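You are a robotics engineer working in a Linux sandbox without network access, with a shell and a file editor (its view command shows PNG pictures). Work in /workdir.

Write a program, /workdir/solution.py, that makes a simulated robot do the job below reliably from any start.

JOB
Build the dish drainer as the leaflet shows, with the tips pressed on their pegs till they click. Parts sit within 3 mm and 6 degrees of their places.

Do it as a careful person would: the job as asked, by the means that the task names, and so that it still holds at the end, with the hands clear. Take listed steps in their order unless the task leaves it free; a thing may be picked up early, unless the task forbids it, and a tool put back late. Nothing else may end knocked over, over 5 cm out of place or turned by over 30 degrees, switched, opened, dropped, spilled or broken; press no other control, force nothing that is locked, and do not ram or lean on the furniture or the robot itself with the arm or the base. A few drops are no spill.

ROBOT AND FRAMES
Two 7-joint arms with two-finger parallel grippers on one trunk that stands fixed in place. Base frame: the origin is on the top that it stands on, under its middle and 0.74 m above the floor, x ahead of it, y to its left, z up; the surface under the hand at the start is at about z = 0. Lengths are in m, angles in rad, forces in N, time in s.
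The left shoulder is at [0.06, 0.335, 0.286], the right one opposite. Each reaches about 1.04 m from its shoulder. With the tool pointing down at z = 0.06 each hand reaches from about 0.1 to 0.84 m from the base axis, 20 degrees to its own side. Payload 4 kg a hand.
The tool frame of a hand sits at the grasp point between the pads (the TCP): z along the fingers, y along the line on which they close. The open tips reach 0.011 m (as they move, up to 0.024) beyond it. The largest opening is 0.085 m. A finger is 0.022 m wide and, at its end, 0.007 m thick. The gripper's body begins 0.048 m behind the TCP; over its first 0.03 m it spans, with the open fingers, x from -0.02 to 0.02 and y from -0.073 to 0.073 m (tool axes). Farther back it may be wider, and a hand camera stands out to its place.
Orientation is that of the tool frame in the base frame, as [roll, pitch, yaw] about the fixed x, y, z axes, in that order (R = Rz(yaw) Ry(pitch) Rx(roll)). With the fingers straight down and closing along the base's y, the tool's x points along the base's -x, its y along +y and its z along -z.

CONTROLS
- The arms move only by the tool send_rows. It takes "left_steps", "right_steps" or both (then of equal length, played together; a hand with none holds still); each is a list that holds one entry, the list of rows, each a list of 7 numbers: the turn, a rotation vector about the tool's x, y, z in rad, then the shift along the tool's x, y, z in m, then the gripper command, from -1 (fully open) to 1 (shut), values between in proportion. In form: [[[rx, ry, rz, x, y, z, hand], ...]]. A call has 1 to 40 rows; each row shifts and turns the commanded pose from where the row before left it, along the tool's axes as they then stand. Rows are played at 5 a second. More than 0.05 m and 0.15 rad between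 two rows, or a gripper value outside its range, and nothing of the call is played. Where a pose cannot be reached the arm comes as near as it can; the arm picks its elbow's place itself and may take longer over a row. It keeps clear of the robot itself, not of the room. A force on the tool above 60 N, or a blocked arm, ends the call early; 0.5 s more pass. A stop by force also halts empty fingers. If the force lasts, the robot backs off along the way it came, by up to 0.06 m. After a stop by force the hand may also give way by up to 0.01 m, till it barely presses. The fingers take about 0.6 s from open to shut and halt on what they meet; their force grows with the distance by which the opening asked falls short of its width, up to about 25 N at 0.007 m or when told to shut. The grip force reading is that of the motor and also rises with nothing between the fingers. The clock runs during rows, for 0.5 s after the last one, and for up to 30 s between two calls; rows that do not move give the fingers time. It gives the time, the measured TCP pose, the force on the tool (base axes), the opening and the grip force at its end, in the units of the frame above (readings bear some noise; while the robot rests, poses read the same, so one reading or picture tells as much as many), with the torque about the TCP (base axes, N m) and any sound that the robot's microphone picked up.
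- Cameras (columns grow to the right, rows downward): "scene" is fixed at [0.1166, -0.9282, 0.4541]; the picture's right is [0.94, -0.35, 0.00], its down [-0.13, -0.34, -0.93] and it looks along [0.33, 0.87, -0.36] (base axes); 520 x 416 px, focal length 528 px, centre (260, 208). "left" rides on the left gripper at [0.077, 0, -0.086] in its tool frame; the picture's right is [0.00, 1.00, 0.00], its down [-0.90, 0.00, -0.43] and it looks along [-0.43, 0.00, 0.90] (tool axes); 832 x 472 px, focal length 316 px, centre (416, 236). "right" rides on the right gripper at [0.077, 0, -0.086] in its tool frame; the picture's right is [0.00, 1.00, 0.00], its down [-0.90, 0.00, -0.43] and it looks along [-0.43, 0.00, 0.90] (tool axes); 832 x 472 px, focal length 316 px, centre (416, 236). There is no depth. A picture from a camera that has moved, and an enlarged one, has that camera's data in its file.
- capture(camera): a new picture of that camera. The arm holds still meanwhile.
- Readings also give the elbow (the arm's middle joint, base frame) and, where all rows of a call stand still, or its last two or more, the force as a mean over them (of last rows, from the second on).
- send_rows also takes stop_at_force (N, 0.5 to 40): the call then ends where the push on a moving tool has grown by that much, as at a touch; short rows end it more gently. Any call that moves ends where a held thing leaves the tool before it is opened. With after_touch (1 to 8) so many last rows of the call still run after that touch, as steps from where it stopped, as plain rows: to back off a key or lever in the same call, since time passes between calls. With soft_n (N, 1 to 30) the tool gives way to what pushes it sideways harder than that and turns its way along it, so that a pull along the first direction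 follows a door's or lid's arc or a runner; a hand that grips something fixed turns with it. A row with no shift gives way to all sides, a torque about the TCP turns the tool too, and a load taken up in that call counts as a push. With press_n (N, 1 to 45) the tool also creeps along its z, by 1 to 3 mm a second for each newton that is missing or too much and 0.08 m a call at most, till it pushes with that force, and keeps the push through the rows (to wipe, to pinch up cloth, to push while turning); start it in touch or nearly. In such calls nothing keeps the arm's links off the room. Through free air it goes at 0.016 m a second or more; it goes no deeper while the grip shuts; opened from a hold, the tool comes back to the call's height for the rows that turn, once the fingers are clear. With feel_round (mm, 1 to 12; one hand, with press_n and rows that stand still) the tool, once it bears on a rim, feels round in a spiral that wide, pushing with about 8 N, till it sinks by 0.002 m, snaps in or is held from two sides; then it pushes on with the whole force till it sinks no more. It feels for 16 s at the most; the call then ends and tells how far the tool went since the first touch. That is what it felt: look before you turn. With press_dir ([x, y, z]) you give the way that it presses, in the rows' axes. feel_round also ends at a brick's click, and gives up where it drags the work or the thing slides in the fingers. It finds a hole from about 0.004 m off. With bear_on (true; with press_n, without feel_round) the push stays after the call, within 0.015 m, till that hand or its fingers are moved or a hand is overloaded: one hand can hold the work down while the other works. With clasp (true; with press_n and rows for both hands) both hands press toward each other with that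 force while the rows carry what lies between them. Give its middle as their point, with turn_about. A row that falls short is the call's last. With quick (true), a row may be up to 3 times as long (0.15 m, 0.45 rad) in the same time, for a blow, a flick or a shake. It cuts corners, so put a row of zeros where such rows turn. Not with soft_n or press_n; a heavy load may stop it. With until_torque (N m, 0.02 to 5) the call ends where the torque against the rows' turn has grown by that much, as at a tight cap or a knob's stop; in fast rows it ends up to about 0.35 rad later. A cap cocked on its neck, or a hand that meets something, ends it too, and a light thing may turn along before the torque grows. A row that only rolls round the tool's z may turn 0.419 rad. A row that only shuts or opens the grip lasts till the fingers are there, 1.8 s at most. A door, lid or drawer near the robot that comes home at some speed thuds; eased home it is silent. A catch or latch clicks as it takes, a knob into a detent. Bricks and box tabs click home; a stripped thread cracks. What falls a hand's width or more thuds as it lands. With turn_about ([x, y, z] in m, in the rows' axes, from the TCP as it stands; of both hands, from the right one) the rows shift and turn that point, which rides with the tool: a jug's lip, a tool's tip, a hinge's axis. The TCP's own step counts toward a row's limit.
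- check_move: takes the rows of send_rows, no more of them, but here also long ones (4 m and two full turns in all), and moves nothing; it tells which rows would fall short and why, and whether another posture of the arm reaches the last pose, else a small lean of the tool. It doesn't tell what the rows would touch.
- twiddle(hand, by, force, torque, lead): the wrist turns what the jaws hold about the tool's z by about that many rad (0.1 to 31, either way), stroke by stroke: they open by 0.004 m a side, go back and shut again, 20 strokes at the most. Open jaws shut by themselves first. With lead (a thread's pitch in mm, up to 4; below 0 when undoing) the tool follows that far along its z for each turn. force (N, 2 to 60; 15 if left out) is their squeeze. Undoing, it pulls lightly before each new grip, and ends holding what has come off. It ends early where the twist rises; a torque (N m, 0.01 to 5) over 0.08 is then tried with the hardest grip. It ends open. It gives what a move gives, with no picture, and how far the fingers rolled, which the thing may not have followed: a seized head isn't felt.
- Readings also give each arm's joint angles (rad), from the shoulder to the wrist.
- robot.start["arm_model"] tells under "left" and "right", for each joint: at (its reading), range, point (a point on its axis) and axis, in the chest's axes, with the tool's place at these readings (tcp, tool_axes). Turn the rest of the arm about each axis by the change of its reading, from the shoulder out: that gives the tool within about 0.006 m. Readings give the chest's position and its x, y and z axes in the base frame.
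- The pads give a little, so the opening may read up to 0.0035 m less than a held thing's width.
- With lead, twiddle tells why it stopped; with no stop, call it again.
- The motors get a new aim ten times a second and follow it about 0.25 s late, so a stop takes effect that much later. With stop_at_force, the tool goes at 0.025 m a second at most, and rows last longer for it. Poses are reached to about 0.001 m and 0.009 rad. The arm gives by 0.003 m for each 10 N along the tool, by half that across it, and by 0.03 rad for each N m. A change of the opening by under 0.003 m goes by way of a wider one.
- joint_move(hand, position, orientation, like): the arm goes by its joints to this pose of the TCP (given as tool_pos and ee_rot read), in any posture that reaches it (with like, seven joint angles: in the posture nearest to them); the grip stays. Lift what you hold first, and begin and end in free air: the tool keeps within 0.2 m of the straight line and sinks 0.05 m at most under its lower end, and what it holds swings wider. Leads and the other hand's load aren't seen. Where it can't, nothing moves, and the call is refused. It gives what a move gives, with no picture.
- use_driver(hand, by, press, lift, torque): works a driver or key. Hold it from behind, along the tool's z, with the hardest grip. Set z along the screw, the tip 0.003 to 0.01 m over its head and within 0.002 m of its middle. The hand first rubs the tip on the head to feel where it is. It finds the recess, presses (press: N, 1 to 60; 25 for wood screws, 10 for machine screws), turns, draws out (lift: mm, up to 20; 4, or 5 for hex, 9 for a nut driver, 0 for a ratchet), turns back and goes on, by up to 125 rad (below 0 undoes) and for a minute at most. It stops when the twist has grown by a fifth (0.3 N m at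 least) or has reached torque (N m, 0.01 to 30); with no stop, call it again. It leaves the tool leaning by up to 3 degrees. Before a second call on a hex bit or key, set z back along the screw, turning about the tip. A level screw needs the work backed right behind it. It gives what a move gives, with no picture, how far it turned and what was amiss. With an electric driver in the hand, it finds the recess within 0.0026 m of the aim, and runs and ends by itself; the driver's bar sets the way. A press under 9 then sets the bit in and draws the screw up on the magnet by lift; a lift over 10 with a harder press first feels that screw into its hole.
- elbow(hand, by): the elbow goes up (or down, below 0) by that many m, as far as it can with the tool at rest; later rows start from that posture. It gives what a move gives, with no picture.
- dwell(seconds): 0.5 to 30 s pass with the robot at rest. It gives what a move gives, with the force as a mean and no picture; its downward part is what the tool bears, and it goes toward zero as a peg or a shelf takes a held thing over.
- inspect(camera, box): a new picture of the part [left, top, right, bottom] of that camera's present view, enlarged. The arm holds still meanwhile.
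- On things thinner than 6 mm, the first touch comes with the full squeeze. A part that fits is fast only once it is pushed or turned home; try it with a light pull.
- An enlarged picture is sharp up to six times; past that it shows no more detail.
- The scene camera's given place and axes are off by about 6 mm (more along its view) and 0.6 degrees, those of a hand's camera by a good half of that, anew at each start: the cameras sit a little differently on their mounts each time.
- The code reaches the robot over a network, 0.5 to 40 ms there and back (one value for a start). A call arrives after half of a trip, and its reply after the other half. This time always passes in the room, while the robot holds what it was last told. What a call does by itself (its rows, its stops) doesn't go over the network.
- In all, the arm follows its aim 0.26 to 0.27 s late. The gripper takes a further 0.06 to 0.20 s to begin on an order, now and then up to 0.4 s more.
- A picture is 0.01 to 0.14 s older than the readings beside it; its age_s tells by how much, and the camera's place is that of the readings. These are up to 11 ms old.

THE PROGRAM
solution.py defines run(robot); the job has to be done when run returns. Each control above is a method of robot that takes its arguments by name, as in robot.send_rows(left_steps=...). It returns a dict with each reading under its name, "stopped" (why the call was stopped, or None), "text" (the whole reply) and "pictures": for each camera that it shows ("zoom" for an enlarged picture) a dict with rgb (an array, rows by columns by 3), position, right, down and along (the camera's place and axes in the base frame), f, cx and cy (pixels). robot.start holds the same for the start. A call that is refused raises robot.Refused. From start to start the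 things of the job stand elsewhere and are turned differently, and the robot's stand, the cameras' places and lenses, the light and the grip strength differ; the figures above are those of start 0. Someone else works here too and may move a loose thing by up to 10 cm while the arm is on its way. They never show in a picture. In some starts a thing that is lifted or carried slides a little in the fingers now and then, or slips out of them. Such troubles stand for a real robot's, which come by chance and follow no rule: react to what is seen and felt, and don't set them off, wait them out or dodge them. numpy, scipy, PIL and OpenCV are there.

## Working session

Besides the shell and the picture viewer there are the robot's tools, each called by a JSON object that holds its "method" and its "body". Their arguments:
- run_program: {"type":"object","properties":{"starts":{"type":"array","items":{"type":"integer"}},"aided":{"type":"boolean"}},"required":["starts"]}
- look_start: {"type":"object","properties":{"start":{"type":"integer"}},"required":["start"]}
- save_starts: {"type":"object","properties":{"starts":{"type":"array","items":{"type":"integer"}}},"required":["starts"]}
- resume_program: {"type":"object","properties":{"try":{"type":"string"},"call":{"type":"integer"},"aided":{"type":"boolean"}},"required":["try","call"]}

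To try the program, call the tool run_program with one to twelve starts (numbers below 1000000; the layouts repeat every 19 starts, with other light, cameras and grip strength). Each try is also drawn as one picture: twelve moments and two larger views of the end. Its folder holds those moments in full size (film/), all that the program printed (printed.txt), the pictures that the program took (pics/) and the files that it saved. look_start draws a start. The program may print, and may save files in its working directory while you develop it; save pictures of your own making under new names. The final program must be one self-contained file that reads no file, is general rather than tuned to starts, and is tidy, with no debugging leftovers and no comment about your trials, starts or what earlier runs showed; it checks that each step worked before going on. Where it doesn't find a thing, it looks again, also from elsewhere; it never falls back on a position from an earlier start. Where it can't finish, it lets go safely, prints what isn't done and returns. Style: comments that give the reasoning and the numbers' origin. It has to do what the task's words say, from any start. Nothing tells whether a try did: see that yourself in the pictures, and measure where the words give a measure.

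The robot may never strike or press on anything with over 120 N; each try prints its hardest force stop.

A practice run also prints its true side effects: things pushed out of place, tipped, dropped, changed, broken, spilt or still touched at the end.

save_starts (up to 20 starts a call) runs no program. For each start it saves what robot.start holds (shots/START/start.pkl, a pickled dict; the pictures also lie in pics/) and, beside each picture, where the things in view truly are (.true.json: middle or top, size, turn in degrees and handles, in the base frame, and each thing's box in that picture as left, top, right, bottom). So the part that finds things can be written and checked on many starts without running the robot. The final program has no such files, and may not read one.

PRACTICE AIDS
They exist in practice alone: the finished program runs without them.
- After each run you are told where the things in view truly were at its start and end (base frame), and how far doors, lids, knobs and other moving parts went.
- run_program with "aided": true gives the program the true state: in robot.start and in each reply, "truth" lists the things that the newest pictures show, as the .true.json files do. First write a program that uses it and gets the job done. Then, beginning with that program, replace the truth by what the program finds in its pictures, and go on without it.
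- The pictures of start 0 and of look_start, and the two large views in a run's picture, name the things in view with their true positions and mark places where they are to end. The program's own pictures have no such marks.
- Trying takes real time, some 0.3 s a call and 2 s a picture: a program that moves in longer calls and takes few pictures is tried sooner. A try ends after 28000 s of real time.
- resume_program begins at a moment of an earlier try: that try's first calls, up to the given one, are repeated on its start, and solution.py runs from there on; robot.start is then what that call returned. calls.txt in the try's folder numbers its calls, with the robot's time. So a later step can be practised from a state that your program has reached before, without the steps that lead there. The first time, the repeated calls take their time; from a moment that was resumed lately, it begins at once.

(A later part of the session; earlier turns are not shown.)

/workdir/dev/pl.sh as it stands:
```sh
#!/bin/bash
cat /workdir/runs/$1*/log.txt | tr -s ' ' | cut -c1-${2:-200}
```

{"method": "run_program", "body": {"starts": [153,154,155,156,157,158,159,160,161,162,163,164]}}

```text
start 153: the program ran to its end; ended at 721 s after 503 calls; force stops 0; side effects: none; picture: runs/023_start153/film.png
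truly, at the start (base frame, m): drainer rail middle [0.256, 0.112, 0.011], turned -104.0 degrees; drainer rail middle [0.161, -0.093, 0.011], turned -88.0 degrees; tall plate hoop middle [0.46, 0.34, 0.064], turned -83.0 degrees; tall plate hoop middle [0.418, 0.335, 0.064], turned -83.0 degrees; tall plate hoop middle [0.502, 0.345, 0.064], turned -83.0 degrees; low plate hoop middle [0.375, 0.33, 0.046], turned -83.0 degrees; low plate hoop middle [0.333, 0.326, 0.046], turned -83.0 degrees; glass peg middle [0.34, -0.228, 0.058], turned 77.0 degrees; glass peg middle [0.384, -0.238, 0.058], turned 77.0 degrees; glass peg middle [0.428, -0.248, 0.058], turned 77.0 degrees; cutlery cup middle [0.267, -0.102, 0.04], turned 4.0 degrees; cup divider middle [0.472, -0.258, 0.054], turned -103.0 degrees; cup divider middle [0.515, -0.268, 0.054], turned -103.0 degrees; peg tip middle [0.243, -0.288, 0.01], turned -174.0 degrees; peg tip middle [0.644, -0.364, 0.01], turned 156.0 degrees; drainer base middle [0.415, 0.03, 0.015], turned -90.0 degrees
truly, at the end (base frame, m): drainer rail middle [0.465, 0.089, 0.019], turned -90.0 degrees; drainer rail middle [0.365, 0.088, 0.019], turned -90.0 degrees; tall plate hoop middle [0.414, 0.088, 0.064], turned 1.0 degrees; tall plate hoop middle [0.414, 0.16, 0.064], turned 1.0 degrees; tall plate hoop middle [0.415, 0.124, 0.064], turned 1.0 degrees; low plate hoop middle [0.415, 0.016, 0.046], turned 1.0 degrees; low plate hoop middle [0.415, 0.052, 0.046], turned 1.0 degrees; glass peg middle [0.353, -0.046, 0.058], turned 105.0 degrees; glass peg middle [0.477, -0.046, 0.058], turned 90.0 degrees; glass peg middle [0.415, -0.046, 0.058], turned 105.0 degrees; cutlery cup middle [0.416, -0.104, 0.048], turned -90.0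 degrees; cup divider middle [0.437, -0.104, 0.058], turned -90.0 degrees; cup divider middle [0.394, -0.104, 0.058], turned -90.0 degrees; peg tip middle [0.415, -0.046, 0.105], turned 11.0 degrees; peg tip middle [0.353, -0.046, 0.105], turned -41.0 degrees; peg tip middle [0.477, -0.046, 0.105], turned -161.0 degrees
The drainer is built.

start 154: the program ran to its end; ended at 708 s after 480 calls; force stops 0; side effects: none; picture: runs/023_start154/film.png
truly, at the start (base frame, m): drainer rail middle [0.186, 0.156, 0.011], turned 69.0 degrees; drainer rail middle [0.156, -0.121, 0.011], turned -72.0 degrees; tall plate hoop middle [0.454, 0.335, 0.064], turned -88.0 degrees; tall plate hoop middle [0.412, 0.334, 0.064], turned -88.0 degrees; tall plate hoop middle [0.496, 0.336, 0.064], turned -88.0 degrees; low plate hoop middle [0.369, 0.333, 0.046], turned -88.0 degrees; low plate hoop middle [0.327, 0.332, 0.046], turned -88.0 degrees; glass peg middle [0.337, -0.21, 0.058], turned 90.0 degrees; glass peg middle [0.382, -0.21, 0.058], turned 90.0 degrees; glass peg middle [0.427, -0.21, 0.058], turned 90.0 degrees; cutlery cup middle [0.378, -0.407, 0.04], turned 52.0 degrees; cup divider middle [0.472, -0.21, 0.054], turned -90.0 degrees; cup divider middle [0.516, -0.21, 0.054], turned -90.0 degrees; peg tip middle [0.159, -0.288, 0.01], turned 69.0 degrees; peg tip middle [0.408, -0.278, 0.01], turned -35.0 degrees; peg tip middle [0.497, -0.305, 0.01], turned -126.0 degrees
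truly, at the end (base frame, m): drainer rail middle [0.365, 0.088, 0.019], turned 90.0 degrees; drainer rail middle [0.465, 0.089, 0.019], turned -90.0 degrees; tall plate hoop middle [0.415, 0.124, 0.064], turned 1.0 degrees; tall plate hoop middle [0.415, 0.16, 0.064], turned 2.0 degrees; tall plate hoop middle [0.415, 0.088, 0.064], turned 1.0 degrees; low plate hoop middle [0.414, 0.016, 0.046], turned 1.0 degrees; low plate hoop middle [0.415, 0.052, 0.046], turned 1.0 degrees; glass peg middle [0.353, -0.046, 0.058], turned 105.0 degrees; glass peg middle [0.415, -0.046, 0.058], turned 120.0 degrees; glass peg middle [0.477, -0.046, 0.058], turned 104.0 degrees; cutlery cup middle [0.415, -0.104, 0.048], turned 90.0 degrees; cup divider middle [0.436, -0.103, 0.058], turned -90.0 degrees; cup divider middle [0.394, -0.103, 0.058], turned -90.0 degrees; peg tip middle [0.353, -0.046, 0.105], turned -157.0 degrees; peg tip middle [0.477, -0.046, 0.105], turned -6.0 degrees; peg tip middle [0.415, -0.046, 0.105], turned -35.0 degrees
The drainer is built.

start 155: the program ran to its end; ended at 915 s after 591 calls; force stops 0; side effects: none; picture: runs/023_start155/film.png
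truly, at the start (base frame, m): drainer rail middle [0.152, 0.129, 0.011], turned -130.0 degrees; tall plate hoop middle [0.473, 0.35, 0.064], turned -84.0 degrees; tall plate hoop middle [0.431, 0.345, 0.064], turned -84.0 degrees; tall plate hoop middle [0.514, 0.354, 0.064], turned -84.0 degrees; low plate hoop middle [0.387, 0.341, 0.046], turned -84.0 degrees; low plate hoop middle [0.346, 0.337, 0.046], turned -84.0 degrees; glass peg middle [0.381, -0.245, 0.058], turned 101.0 degrees; glass peg middle [0.425, -0.237, 0.058], turned 101.0 degrees; glass peg middle [0.47, -0.228, 0.058], turned 101.0 degrees; cutlery cup middle [0.36, -0.356, 0.04], turned -107.0 degrees; cup divider middle [0.514, -0.219, 0.054], turned -79.0 degrees; cup divider middle [0.557, -0.21, 0.054], turned -79.0 degrees; peg tip middle [0.236, -0.234, 0.01], turned -76.0 degrees; peg tip middle [0.597, -0.332, 0.01], turned 140.0 degrees; peg holder middle [0.468, -0.228, 0.015], turned -79.0 degrees; drainer base middle [0.415, 0.03, 0.015], turned -90.0 degrees
truly, at the end (base frame, m): drainer rail middle [0.465, 0.089, 0.019], turned -90.0 degrees; drainer rail middle [0.365, 0.088, 0.019], turned -90.0 degrees; tall plate hoop middle [0.415, 0.124, 0.064], turned 1.0 degrees; tall plate hoop middle [0.415, 0.088, 0.064], turned 1.0 degrees; tall plate hoop middle [0.415, 0.16, 0.064], turned 2.0 degrees; low plate hoop middle [0.415, 0.016, 0.046], turned 1.0 degrees; low plate hoop middle [0.415, 0.052, 0.046], turned 1.0 degrees; glass peg middle [0.353, -0.046, 0.058], turned 135.0 degrees; glass peg middle [0.415, -0.046, 0.058], turned 134.0 degrees; glass peg middle [0.477, -0.046, 0.058], turned 131.0 degrees; cutlery cup middle [0.415, -0.104, 0.048], turned -90.0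 degrees; cup divider middle [0.436, -0.103, 0.058], turned -90.0 degrees; cup divider middle [0.394, -0.103, 0.058], turned -90.0 degrees; peg tip middle [0.415, -0.046, 0.105], turned 45.0 degrees; peg tip middle [0.353, -0.046, 0.105], turned 31.0 degrees; peg tip middle [0.477, -0.046, 0.105], turned -175.0 degrees
rail 2: it is not between the fingers
rail 2: it is not where it was
The drainer is built.

start 156: the program ran to its end; ended at 761 s after 502 calls; force stops 0; side effects: none; picture: runs/023_start156/film.png
truly, at the start (base frame, m): drainer rail middle [0.195, 0.141, 0.011], turned 31.0 degrees; drainer rail middle [0.194, -0.133, 0.011], turned -49.0 degrees; tall plate hoop middle [0.494, 0.273, 0.064], turned -81.0 degrees; tall plate hoop middle [0.452, 0.266, 0.064], turned -81.0 degrees; tall plate hoop middle [0.535, 0.279, 0.064], turned -81.0 degrees; low plate hoop middle [0.409, 0.259, 0.046], turned -81.0 degrees; low plate hoop middle [0.368, 0.253, 0.046], turned -81.0 degrees; glass peg middle [0.316, -0.343, 0.058], turned 104.0 degrees; glass peg middle [0.36, -0.332, 0.058], turned 104.0 degrees; glass peg middle [0.403, -0.321, 0.058], turned 104.0 degrees; cutlery cup middle [0.404, -0.463, 0.04], turned 163.0 degrees; cup divider middle [0.447, -0.31, 0.054], turned -76.0 degrees; cup divider middle [0.49, -0.3, 0.054], turned -76.0 degrees; peg tip middle [0.574, -0.409, 0.01], turned 73.0 degrees; peg tip middle [0.638, -0.377, 0.01], turned 13.0 degrees; peg tip middle [0.301, -0.569, 0.01], turned 62.0 degrees
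truly, at the end (base frame, m): drainer rail middle [0.365, -0.013, 0.019], turned 90.0 degrees; drainer rail middle [0.464, -0.011, 0.019], turned -90.0 degrees; tall plate hoop middle [0.414, 0.06, 0.064], turned 1.0 degrees; tall plate hoop middle [0.415, -0.011, 0.064], turned 1.0 degrees; tall plate hoop middle [0.414, 0.025, 0.064], turned 1.0 degrees; low plate hoop middle [0.414, -0.084, 0.046], turned -179.0 degrees; low plate hoop middle [0.414, -0.048, 0.046], turned 1.0 degrees; glass peg middle [0.353, -0.146, 0.058], turned -165.0 degrees; glass peg middle [0.415, -0.146, 0.058], turned 135.0 degrees; glass peg middle [0.477, -0.146, 0.058], turned 135.0 degrees; cutlery cup middle [0.415, -0.204, 0.048], turned 90.0 degrees; cup divider middle [0.436, -0.205, 0.058], turned -90.0 degrees; cup divider middle [0.395, -0.204, 0.058], turned -90.0 degrees; peg tip middle [0.415, -0.146, 0.105], turned 117.0 degrees; peg tip middle [0.353, -0.146, 0.105], turned 88.0 degrees; peg tip middle [0.477, -0.146, 0.105], turned 122.0 degrees
The drainer is built.

start 157: the program ran to its end; ended at 1082 s after 754 calls; force stops 0; side effects: none; picture: runs/023_start157/film.png
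truly, at the start (base frame, m): drainer rail middle [0.112, 0.029, 0.011], turned 108.0 degrees; drainer rail middle [0.214, 0.034, 0.011], turned -84.0 degrees; tall plate hoop middle [0.436, 0.38, 0.064], turned -72.0 degrees; tall plate hoop middle [0.396, 0.367, 0.064], turned -72.0 degrees; tall plate hoop middle [0.476, 0.393, 0.064], turned -72.0 degrees; low plate hoop middle [0.355, 0.354, 0.046], turned -72.0 degrees; low plate hoop middle [0.315, 0.341, 0.046], turned -72.0 degrees; glass peg middle [0.28, -0.196, 0.058], turned 91.0 degrees; glass peg middle [0.325, -0.195, 0.058], turned 91.0 degrees; glass peg middle [0.37, -0.195, 0.058], turned 91.0 degrees; cutlery cup middle [0.359, -0.352, 0.04], turned -148.0 degrees; cup divider middle [0.415, -0.194, 0.054], turned -89.0 degrees; cup divider middle [0.459, -0.193, 0.054], turned -89.0 degrees; peg tip middle [0.196, -0.417, 0.01], turned -123.0 degrees; peg tip middle [0.511, -0.299, 0.01], turned 132.0 degrees; peg tip middle [0.271, -0.316, 0.01], turned -81.0 degrees
truly, at the end (base frame, m): drainer rail middle [0.366, 0.086, 0.019], turned 90.0 degrees; drainer rail middle [0.466, 0.088, 0.019], turned -90.0 degrees; tall plate hoop middle [0.415, 0.159, 0.064], turned 1.0 degrees; tall plate hoop middle [0.415, 0.123, 0.064], turned 1.0 degrees; tall plate hoop middle [0.415, 0.087, 0.064], turned 1.0 degrees; low plate hoop middle [0.416, 0.015, 0.046], turned 2.0 degrees; low plate hoop middle [0.416, 0.051, 0.046], turned 1.0 degrees; glass peg middle [0.354, -0.047, 0.058], turned 105.0 degrees; glass peg middle [0.416, -0.047, 0.058], turned 104.0 degrees; glass peg middle [0.478, -0.047, 0.058], turned 90.0 degrees; cutlery cup middle [0.417, -0.105, 0.048], turned 90.0 degrees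; cup divider middle [0.397, -0.104, 0.058], turned 91.0 degrees; cup divider middle [0.438, -0.104, 0.058], turned -90.0 degrees; peg tip middle [0.416, -0.047, 0.105], turned 42.0 degrees; peg tip middle [0.478, -0.047, 0.105], turned 178.0 degrees; peg tip middle [0.354, -0.047, 0.105], turned -15.0 degrees
tip 3: it is not between the fingers
divider 1: it is caught on something
divider 2: it does not go in
The drainer is built.

start 158: the program ran to its end; ended at 740 s after 511 calls; force stops 0; side effects: none; picture: runs/023_start158/film.png
truly, at the start (base frame, m): drainer rail middle [0.222, 0.22, 0.011], turned -83.0 degrees; drainer rail middle [0.148, -0.094, 0.011], turned -83.0 degrees; tall plate hoop middle [0.468, 0.317, 0.064], turned -80.0 degrees; tall plate hoop middle [0.426, 0.31, 0.064], turned -80.0 degrees; tall plate hoop middle [0.509, 0.325, 0.064], turned -80.0 degrees; low plate hoop middle [0.383, 0.302, 0.046], turned -80.0 degrees; low plate hoop middle [0.342, 0.295, 0.046], turned -80.0 degrees; glass peg middle [0.306, -0.207, 0.058], turned 86.0 degrees; glass peg middle [0.351, -0.21, 0.058], turned 86.0 degrees; glass peg middle [0.396, -0.213, 0.058], turned 86.0 degrees; cutlery cup middle [0.606, -0.277, 0.04], turned 103.0 degrees; cup divider middle [0.441, -0.217, 0.054], turned -94.0 degrees; cup divider middle [0.485, -0.22, 0.054], turned -94.0 degrees; peg tip middle [0.489, -0.369, 0.01], turned 105.0 degrees; peg tip middle [0.428, -0.345, 0.01], turned 146.0 degrees; peg tip middle [0.162, -0.27, 0.01], turned -40.0 degrees
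truly, at the end (base frame, m): drainer rail middle [0.364, 0.087, 0.019], turned -90.0 degrees; drainer rail middle [0.464, 0.089, 0.019], turned -90.0 degrees; tall plate hoop middle [0.414, 0.16, 0.064], turned 1.0 degrees; tall plate hoop middle [0.415, 0.088, 0.064], turned 1.0 degrees; tall plate hoop middle [0.414, 0.124, 0.064], turned 2.0 degrees; low plate hoop middle [0.414, 0.016, 0.046], turned 1.0 degrees; low plate hoop middle [0.414, 0.052, 0.046], turned 1.0 degrees; glass peg middle [0.353, -0.046, 0.058], turned 105.0 degrees; glass peg middle [0.477, -0.046, 0.058], turned 90.0 degrees; glass peg middle [0.415, -0.046, 0.058], turned 105.0 degrees; cutlery cup middle [0.416, -0.104, 0.048], turned 90.0 degrees; cup divider middle [0.437, -0.103, 0.058], turned -90.0 degrees; cup divider middle [0.395, -0.103, 0.058], turned -90.0 degrees; peg tip middle [0.477, -0.046, 0.105], turned 150.0 degrees; peg tip middle [0.415, -0.046, 0.105], turned 161.0 degrees; peg tip middle [0.353, -0.046, 0.105], turned 95.0 degrees
The drainer is built.

start 159: the program ran to its end; ended at 787 s after 523 calls; force stops 0; side effects: none; picture: runs/023_start159/film.png
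truly, at the start (base frame, m): drainer rail middle [0.184, 0.173, 0.011], turned 16.0 degrees; drainer rail middle [0.172, -0.043, 0.011], turned 135.0 degrees; tall plate hoop middle [0.351, 0.334, 0.064], turned -87.0 degrees; tall plate hoop middle [0.309, 0.332, 0.064], turned -87.0 degrees; tall plate hoop middle [0.392, 0.336, 0.064], turned -87.0 degrees; low plate hoop middle [0.265, 0.33, 0.046], turned -87.0 degrees; low plate hoop middle [0.223, 0.327, 0.046], turned -87.0 degrees; glass peg middle [0.319, -0.232, 0.058], turned 96.0 degrees; glass peg middle [0.364, -0.227, 0.058], turned 96.0 degrees; glass peg middle [0.409, -0.222, 0.058], turned 96.0 degrees; cutlery cup middle [0.508, -0.401, 0.04], turned -142.0 degrees; cup divider middle [0.454, -0.218, 0.054], turned -84.0 degrees; cup divider middle [0.497, -0.213, 0.054], turned -84.0 degrees; peg tip middle [0.223, -0.213, 0.01], turned -40.0 degrees; peg tip middle [0.62, -0.235, 0.01], turned 70.0 degrees; peg holder middle [0.407, -0.223, 0.015], turned -84.0 degrees
truly, at the end (base frame, m): drainer rail middle [0.366, 0.087, 0.019], turned -90.0 degrees; drainer rail middle [0.466, 0.089, 0.019], turned 90.0 degrees; tall plate hoop middle [0.415, 0.124, 0.064], turned 1.0 degrees; tall plate hoop middle [0.415, 0.16, 0.064], turned 1.0 degrees; tall plate hoop middle [0.415, 0.088, 0.064], turned 1.0 degrees; low plate hoop middle [0.416, 0.016, 0.046], turned -179.0 degrees; low plate hoop middle [0.415, 0.052, 0.046], turned -179.0 degrees; glass peg middle [0.353, -0.046, 0.058], turned 119.0 degrees; glass peg middle [0.477, -0.046, 0.058], turned 105.0 degrees; glass peg middle [0.415, -0.046, 0.058], turned 120.0 degrees; cutlery cup middle [0.416, -0.105, 0.048], turned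 -90.0 degrees; cup divider middle [0.437, -0.104, 0.058], turned -90.0 degrees; cup divider middle [0.395, -0.105, 0.058], turned -90.0 degrees; peg tip middle [0.415, -0.046, 0.105], turned 66.0 degrees; peg tip middle [0.353, -0.046, 0.105], turned -127.0 degrees; peg tip middle [0.477, -0.046, 0.105], turned 84.0 degrees
The drainer is built.

start 160: the program ran to its end; ended at 924 s after 603 calls; force stops 0; side effects: none; picture: runs/023_start160/film.png
truly, at the start (base frame, m): drainer rail middle [0.212, -0.088, 0.011], turned -96.0 degrees; tall plate hoop middle [0.395, 0.289, 0.064], turned -114.0 degrees; tall plate hoop middle [0.356, 0.305, 0.064], turned -114.0 degrees; tall plate hoop middle [0.433, 0.272, 0.064], turned -114.0 degrees; low plate hoop middle [0.317, 0.323, 0.046], turned -114.0 degrees; low plate hoop middle [0.278, 0.34, 0.046], turned -114.0 degrees; glass peg middle [0.273, -0.247, 0.058], turned 89.0 degrees; glass peg middle [0.318, -0.248, 0.058], turned 89.0 degrees; glass peg middle [0.363, -0.248, 0.058], turned 89.0 degrees; cutlery cup middle [0.255, -0.513, 0.04], turned 38.0 degrees; cup divider middle [0.409, -0.249, 0.054], turned -91.0 degrees; cup divider middle [0.453, -0.249, 0.054], turned -91.0 degrees; peg tip middle [0.146, -0.251, 0.01], turned -111.0 degrees; peg tip middle [0.459, -0.323, 0.01], turned 142.0 degrees; peg tip middle [0.255, -0.337, 0.01], turned 115.0 degrees; hoop holder middle [0.355, 0.306, 0.015], turned -114.0 degrees
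truly, at the end (base frame, m): drainer rail middle [0.415, 0.039, 0.019], turned 90.0 degrees; drainer rail middle [0.315, 0.038, 0.019], turned -90.0 degrees; tall plate hoop middle [0.364, 0.038, 0.064], turned 1.0 degrees; tall plate hoop middle [0.364, 0.11, 0.064], turned 1.0 degrees; tall plate hoop middle [0.364, 0.074, 0.064], turned 2.0 degrees; low plate hoop middle [0.365, -0.034, 0.046], turned -179.0 degrees; low plate hoop middle [0.365, 0.002, 0.046], turned 1.0 degrees; glass peg middle [0.303, -0.096, 0.058], turned -165.0 degrees; glass peg middle [0.365, -0.096, 0.058], turned 119.0 degrees; glass peg middle [0.427, -0.096, 0.058], turned 106.0 degrees; cutlery cup middle [0.364, -0.154, 0.048], turned 90.0 degrees; cup divider middle [0.385, -0.154, 0.058], turned -90.0 degrees; cup divider middle [0.343, -0.154, 0.058], turned -90.0 degrees; peg tip middle [0.303, -0.096, 0.105], turned -5.0 degrees; peg tip middle [0.427, -0.096, 0.105], turned -144.0 degrees; peg tip middle [0.365, -0.096, 0.105], turned -88.0 degrees
rail 2: it slipped out of the fingers
tip 2: it slipped out of the fingers
divider 2: it is caught on something
The drainer is built.

start 161: the program ran to its end; ended at 750 s after 493 calls; force stops 0; side effects: none; picture: runs/023_start161/film.png
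truly, at the start (base frame, m): drainer rail middle [0.184, -0.03, 0.011], turned 179.0 degrees; drainer rail middle [0.136, -0.192, 0.011], turned 28.0 degrees; tall plate hoop middle [0.442, 0.152, 0.064], turned -97.0 degrees; tall plate hoop middle [0.401, 0.157, 0.064], turned -97.0 degrees; tall plate hoop middle [0.484, 0.147, 0.064], turned -97.0 degrees; low plate hoop middle [0.357, 0.162, 0.046], turned -97.0 degrees; low plate hoop middle [0.316, 0.167, 0.046], turned -97.0 degrees; glass peg middle [0.341, -0.407, 0.058], turned 91.0 degrees; glass peg middle [0.386, -0.406, 0.058], turned 91.0 degrees; glass peg middle [0.431, -0.406, 0.058], turned 91.0 degrees; cutlery cup middle [0.436, -0.531, 0.04], turned 18.0 degrees; cup divider middle [0.476, -0.405, 0.054], turned -89.0 degrees; cup divider middle [0.52, -0.404, 0.054], turned -89.0 degrees; peg tip middle [0.288, -0.578, 0.01], turned 119.0 degrees; peg tip middle [0.683, -0.408, 0.01], turned -61.0 degrees; peg tip middle [0.324, -0.628, 0.01], turned -162.0 degrees
truly, at the end (base frame, m): drainer rail middle [0.465, -0.111, 0.019], turned 90.0 degrees; drainer rail middle [0.365, -0.112, 0.019], turned 90.0 degrees; tall plate hoop middle [0.415, -0.04, 0.064], turned 1.0 degrees; tall plate hoop middle [0.416, -0.076, 0.064], turned -179.0 degrees; tall plate hoop middle [0.416, -0.112, 0.064], turned -179.0 degrees; low plate hoop middle [0.416, -0.184, 0.046], turned -179.0 degrees; low plate hoop middle [0.416, -0.148, 0.046], turned -179.0 degrees; glass peg middle [0.353, -0.246, 0.058], turned 119.0 degrees; glass peg middle [0.477, -0.246, 0.058], turned 121.0 degrees; glass peg middle [0.415, -0.246, 0.058], turned 119.0 degrees; cutlery cup middle [0.416, -0.304, 0.048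], turned 90.0 degrees; cup divider middle [0.436, -0.303, 0.058], turned -90.0 degrees; cup divider middle [0.395, -0.303, 0.058], turned -90.0 degrees; peg tip middle [0.477, -0.246, 0.105], turned 180.0 degrees; peg tip middle [0.353, -0.246, 0.105], turned 163.0 degrees; peg tip middle [0.415, -0.246, 0.105], turned -103.0 degrees
The drainer is built.

start 162: the program ran to its end; ended at 811 s after 545 calls; force stops 0; side effects: none; picture: runs/023_start162/film.png
truly, at the start (base frame, m): drainer rail middle [0.184, -0.098, 0.011], turned 132.0 degrees; drainer rail middle [0.149, -0.311, 0.011], turned -84.0 degrees; tall plate hoop middle [0.431, 0.225, 0.064], turned -75.0 degrees; tall plate hoop middle [0.391, 0.215, 0.064], turned -75.0 degrees; tall plate hoop middle [0.472, 0.236, 0.064], turned -75.0 degrees; low plate hoop middle [0.349, 0.204, 0.046], turned -75.0 degrees; low plate hoop middle [0.308, 0.193, 0.046], turned -75.0 degrees; glass peg middle [0.327, -0.291, 0.058], turned 90.0 degrees; glass peg middle [0.372, -0.291, 0.058], turned 90.0 degrees; glass peg middle [0.417, -0.291, 0.058], turned 90.0 degrees; cutlery cup middle [0.616, -0.434, 0.04], turned 104.0 degrees; cup divider middle [0.462, -0.291, 0.054], turned -90.0 degrees; cup divider middle [0.506, -0.291, 0.054], turned -90.0 degrees; peg tip middle [0.477, -0.5, 0.01], turned 12.0 degrees; peg tip middle [0.451, -0.398, 0.01], turned -52.0 degrees; peg tip middle [0.398, -0.387, 0.01], turned -111.0 degrees
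truly, at the end (base frame, m): drainer rail middle [0.466, -0.011, 0.019], turned 90.0 degrees; drainer rail middle [0.366, -0.012, 0.019], turned 90.0 degrees; tall plate hoop middle [0.415, 0.06, 0.064], turned 1.0 degrees; tall plate hoop middle [0.416, 0.024, 0.064], turned 2.0 degrees; tall plate hoop middle [0.415, -0.012, 0.064], turned 1.0 degrees; low plate hoop middle [0.416, -0.084, 0.046], turned -179.0 degrees; low plate hoop middle [0.416, -0.048, 0.046], turned 1.0 degrees; glass peg middle [0.353, -0.146, 0.058], turned 104.0 degrees; glass peg middle [0.415, -0.146, 0.058], turned 105.0 degrees; glass peg middle [0.477, -0.146, 0.058], turned 120.0 degrees; cutlery cup middle [0.416, -0.204, 0.048], turned 90.0 degrees; cup divider middle [0.437, -0.203, 0.058], turned -90.0 degrees; cup divider middle [0.395, -0.203, 0.058], turned -90.0 degrees; peg tip middle [0.415, -0.146, 0.105], turned 57.0 degrees; peg tip middle [0.354, -0.146, 0.105], turned -22.0 degrees; peg tip middle [0.477, -0.146, 0.105], turned -82.0 degrees
The drainer is built.

start 163: the program ran to its end; ended at 770 s after 502 calls; force stops 0; side effects: none; picture: runs/023_start163/film.png
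truly, at the start (base frame, m): drainer rail middle [0.15, 0.099, 0.011], turned 30.0 degrees; drainer rail middle [0.143, -0.33, 0.011], turned 84.0 degrees; tall plate hoop middle [0.456, 0.228, 0.064], turned -89.0 degrees; tall plate hoop middle [0.414, 0.227, 0.064], turned -89.0 degrees; tall plate hoop middle [0.498, 0.228, 0.064], turned -89.0 degrees; low plate hoop middle [0.37, 0.227, 0.046], turned -89.0 degrees; low plate hoop middle [0.328, 0.226, 0.046], turned -89.0 degrees; glass peg middle [0.301, -0.34, 0.058], turned 103.0 degrees; glass peg middle [0.345, -0.33, 0.058], turned 103.0 degrees; glass peg middle [0.389, -0.32, 0.058], turned 103.0 degrees; cutlery cup middle [0.352, -0.544, 0.04], turned -118.0 degrees; cup divider middle [0.433, -0.31, 0.054], turned -77.0 degrees; cup divider middle [0.476, -0.3, 0.054], turned -77.0 degrees; peg tip middle [0.218, -0.124, 0.01], turned -7.0 degrees; peg tip middle [0.408, -0.439, 0.01], turned 179.0 degrees; peg tip middle [0.22, -0.35, 0.01], turned -120.0 degrees
truly, at the end (base frame, m): drainer rail middle [0.465, -0.011, 0.019], turned 90.0 degrees; drainer rail middle [0.365, -0.012, 0.019], turned -90.0 degrees; tall plate hoop middle [0.415, -0.012, 0.064], turned 2.0 degrees; tall plate hoop middle [0.414, 0.024, 0.064], turned 1.0 degrees; tall plate hoop middle [0.416, 0.06, 0.064], turned 1.0 degrees; low plate hoop middle [0.415, -0.084, 0.046], turned -179.0 degrees; low plate hoop middle [0.415, -0.048, 0.046], turned 1.0 degrees; glass peg middle [0.353, -0.146, 0.058], turned -134.0 degrees; glass peg middle [0.415, -0.146, 0.058], turned 135.0 degrees; glass peg middle [0.477, -0.146, 0.058], turned 135.0 degrees; cutlery cup middle [0.414, -0.204, 0.048], turned -90.0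 degrees; cup divider middle [0.435, -0.203, 0.058], turned -90.0 degrees; cup divider middle [0.393, -0.203, 0.058], turned -90.0 degrees; peg tip middle [0.415, -0.146, 0.105], turned -37.0 degrees; peg tip middle [0.477, -0.146, 0.105], turned -152.0 degrees; peg tip middle [0.353, -0.146, 0.105], turned 31.0 degrees
The drainer is built.

start 164: the program ran to its end; ended at 770 s after 521 calls; force stops 0; side effects: none; picture: runs/023_start164/film.png
truly, at the start (base frame, m): drainer rail middle [0.186, 0.128, 0.011], turned 38.0 degrees; drainer rail middle [0.267, -0.125, 0.011], turned -91.0 degrees; tall plate hoop middle [0.554, 0.342, 0.064], turned -105.0 degrees; tall plate hoop middle [0.513, 0.352, 0.064], turned -105.0 degrees; tall plate hoop middle [0.594, 0.331, 0.064], turned -105.0 degrees; low plate hoop middle [0.471, 0.364, 0.046], turned -105.0 degrees; low plate hoop middle [0.43, 0.375, 0.046], turned -105.0 degrees; glass peg middle [0.342, -0.214, 0.058], turned 86.0 degrees; glass peg middle [0.387, -0.217, 0.058], turned 86.0 degrees; glass peg middle [0.432, -0.22, 0.058], turned 86.0 degrees; cutlery cup middle [0.309, -0.372, 0.04], turned 145.0 degrees; cup divider middle [0.477, -0.223, 0.054], turned -94.0 degrees; cup divider middle [0.521, -0.226, 0.054], turned -94.0 degrees; peg tip middle [0.499, -0.392, 0.01], turned -163.0 degrees; hoop holder middle [0.511, 0.353, 0.015], turned -105.0 degrees; dish drainer leaflet middle [0.659, 0.007, 0.133], turned -90.0 degrees
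truly, at the end (base frame, m): drainer rail middle [0.364, 0.087, 0.019], turned 90.0 degrees; drainer rail middle [0.464, 0.088, 0.019], turned -90.0 degrees; tall plate hoop middle [0.415, 0.16, 0.064], turned 1.0 degrees; tall plate hoop middle [0.415, 0.124, 0.064], turned 1.0 degrees; tall plate hoop middle [0.414, 0.088, 0.064], turned 1.0 degrees; low plate hoop middle [0.413, 0.016, 0.046], turned 1.0 degrees; low plate hoop middle [0.414, 0.052, 0.046], turned 1.0 degrees; glass peg middle [0.352, -0.046, 0.058], turned 105.0 degrees; glass peg middle [0.414, -0.046, 0.058], turned 105.0 degrees; glass peg middle [0.476, -0.046, 0.058], turned 106.0 degrees; cutlery cup middle [0.415, -0.105, 0.048], turned 90.0 degrees; cup divider middle [0.436, -0.104, 0.058], turned -89.0 degrees; cup divider middle [0.394, -0.105, 0.058], turned -89.0 degrees; peg tip middle [0.414, -0.046, 0.105], turned -92.0 degrees; peg tip middle [0.476, -0.046, 0.105], turned 4.0 degrees; peg tip middle [0.352, -0.046, 0.105], turned -119.0 degrees
The drainer is built.
```

```bash
cd /workdir; dev/pl.sh 023_start157 130 | awk '/^divider 1/{p=1} /inspect/{p=0} p' | grep -v "drainer" | head -64; echo; dev/pl.sh 023_start160 130 | awk '/^divider 2/{p=1} /caught/{p=0} p'
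```

```text
divider 1
 grip right cost 0.09 site [ 0. 0. 80.] 16.0 0.0 [ 457.89 -193.77 97.64 -180. -0. 91.51] [ 395.67 -106.98 101.13 180. 0. 90.4 ] 76
 holder [-0.65 -0.38 0.08] 0.62 0.46 
 pre-pick [-0.39 2.19 -0. 0. 0. 0.08]
 there? [-0.03 2.01 -0.02 1.24 0.04 -0.13] 0.8 0.75 0.1 117 
 there? [ 0.04 -3.27 0.02 -1.99 -0.19 -0.35] 0.95 0.68 0.12 118 
 closed 3.8 26.1 [-0.3 -0.1 0.1] [ 0.63 0.23 -0.54]
 there? [ 0.14 4.42 -0.23 0.82 1.15 0.06] 0.91 0.9 0.44 119 
PRINT divider 1: it is caught on something
CHECKPOINT 549 trouble real 971
 found full peg holder with divider, divider (369 -195 0 | 0 0 -88) 0.71 (447 -111 0 | 0 0 3) 0.08
 grip right cost 0.39 site [ 0. 0. 80.] 16.0 0.0 [ 415.73 -194.64 97.55 -180. -0. -88.52] [ 395.67 -106.98 101.13 180. 0. 90.4 ] 8
 holder [1.94 0.22 0.08] 0.92 0.44 
 pre-pick [-0.48 1.32 -0. -0. 0. 0.08]
 there? [ 0. -0.79 -0. -0.49 -0.04 0.05] 0.56 0.47 0.1 124 !!
 there? [ 0.26 1.33 0.01 -1.11 0.24 0.13] 0.51 0.55 0.13 125 !!
 closed 3.9 26.0 [ 0. -0.2 -0.5] [ 0.57 -0.34 -1.25]
 there? [-0.02 -2.11 -0.56 0.47 -1.36 0. ] 0.94 0.78 0.43 126 
 held [ 0.21 -0.36 -0.18 -0.21 -1.28 -0.27] 0.8 0.12 127 
 held [ 0.07 -0.19 0.21 0.23 0.28 0.07] 0.87 0.14 128 
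 base cup [-0.02 -0. 0.43] 0.71 0.87
 sink 72 3 -> [-0.03 0.28 72.55] [-0.6 -0.2 -0.4]
 sink 3 5 -> [-0.53 1.98 2.45] [ 0.4 0.1 -0.4]
 sink -2 2.5 -> [-0.12 2. 0.85] [-0.2 -0.3 0. ]
 placed divider 1 [-0.61 0.5 -0.29 0.2 -0.82 0.05] miss 1.35 1.0 0.1 
 there? [-0.02 0. 0.02 0. -0.04 -0.01] 1.0 0.94 0.1 129 
CHECKPOINT 586 divider 2 real 1029
divider 2
 grip right cost 0.7 site [ 0. 0. 80.] 16.0 0.0 [ 464.86 -193.75 97.45 179.79 -0. -88.64] [ 438.2 -106.32 101.13 -180. -0. -89.28]
 holder [-1.85 -0.14 0.17] 0.92 0.47 
 pre-pick [-0.38 1.9 -0.01 0. 0. 0.17]
 there? [-0.07 0.65 0.03 0.42 -0.01 -1.07] 0.87 0.81 0.1 131 
 there? [-0.23 -0.34 -0.02 -0.1 -0.16 -0. ] 0.75 0.68 0.12 132 
 closed 4.0 26.2 [-0.3 0. -0.1] [ 0.93 -0.23 0.65]
 there? [-0.02 3.81 -0.5 0.44 -1.54 -0.29] 0.99 0.84 0.46 133 
 held [ 0.11 -0.2 0.12 -0.22 0.02 -0.25] 0.79 0.13 134 
 held [-0.04 0.12 0.05 -0.11 -0.25 0.04] 0.66 0.13 135 
 held [ 0.86 0.11 -2.68 0.18 4.83 -0.12] 0.7 0.14 135 !!
 base cup [ 0.18 -0.01 -0.27] 0.8 0.84
 held [-0.62 0.02 -0.14 -0.21 2.54 -0.01] 0.7 0.14 136 !!
 base cup [-0.05 -0.19 0. ] 0.77 0.85
 sink 72 3 -> [ 1.2 0.19 71.79] [-0.3 -0.2 0.1]
 sink 3 5 -> [ 1.5 0.19 71.29] [-0.8 -0.1 0.3]
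 stuck !!
 sink 3 5 -> [ 0.8 -0.42 71.09] [-0.5 -0.3 1.4]
 stuck !!
 sink 3 5 -> [ 1.19 -0.13 71.1 ] [ 0. -1. 1.9]
 stuck !!
 again !! None
 held [ 0.43 -0.25 0.11 0.03 -1.08 0. ] 0.7 0.14 137 
 held [-0.15 0.29 0.05 -0.13 0.17 0.07] 0.66 0.14 138 
 held [-0.9 0.06 -0.56 -0.09 2.92 0.34] 0.65 0.15 138 !!
 base cup [-0.25 0.16 -0.06] 0.79 0.85
 sink 72 3 -> [ 1.09 -0.15 70.36] [-1.5 0.4 1.5]
 sink 3 5 -> [ 0.86 0.15 70.26] [-0.1 -0.8 0.5]
 stuck !!
 sink 3 5 -> [ 1.35 -0.23 70.26] [-0.7 -0.4 1.4]
 stuck !!
 sink 3 5 -> [ 1.65 0.02 70.17] [-0.2 0.1 0.8]
 stuck !!
 again !! None
 held [ 0.33 0.07 -2.79 0.13 -8.21 -0.18] 0.66 0.13 139 !!
 held [-0.64 -0.15 -0.3 0.06 2.94 0.1 ] 0.72 0.14 140 !!
 base cup [ 0.29 0.09 -0.32] 0.71 0.84

divider 2
 grip right cost 0.07 site [ 0. 0. 80.] 16.0 0.0 [ 408.34 -248.48 97.72 -180. -0. 89.57] [ 385.33 -153.71 101.14 -180. -0. 90.58] 
 holder [2.42 0.37 0. ] 0.93 0.47 
 pre-pick [-0.53 6.31 -0. 0. 0. 0. ]
 there? [-0.02 2.02 -0. 1.27 0.01 0.03] 0.75 0.64 0.11 124 
 there? [-0.13 -0.22 -0.05 -0.02 -0.09 0.24] 0.63 0.47 0.16 125 !!
 closed 3.8 22.4 [ 1. 0.7 -0.6] [0.34 0.7 0.58]
 there? [ 0.2 4.22 -0.16 1.12 1.22 0.28] 0.91 0.94 0.47 126 
```

```bash
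cd /workdir; ls; ls dev dev/src; wc -l dev/src/*; cat dev/build.sh
```

```text
__pycache__
dev
pics
runs
shots
solution.py
start0
tmp
dev:
base0.py
build.sh
ck.sh
drops.py
eng.py
geo_hoop.py
geo_parts.py
geo_tray.py
geo_tray2.py
hooks.py
mont.py
pb.sh
pl.sh
src
tray0.pkl
tray1.pkl
ut.py

dev/src:
a_shapes.py
b_vision.py
c_find.py
d_motion.py
e_plan.py
f_bench.py
g_job.py
   305 dev/src/a_shapes.py
   289 dev/src/b_vision.py
   409 dev/src/c_find.py
   245 dev/src/d_motion.py
   359 dev/src/e_plan.py
   361 dev/src/f_bench.py
   467 dev/src/g_job.py
  2435 total
#!/bin/bash
cd /workdir/dev
if [ "$1" = final ]; then python - <<'P'
import glob
parts=[''.join(l for l in open(f) if not l.rstrip().endswith('# LOG')).strip('\n') for f in sorted(glob.glob('src/*.py'))]
open('../solution.py','w').write('\n\n\n'.join(parts)+'\n')
P
else cat src/*.py hooks.py $1 > ../solution.py; fi
python -m py_compile ../solution.py
```

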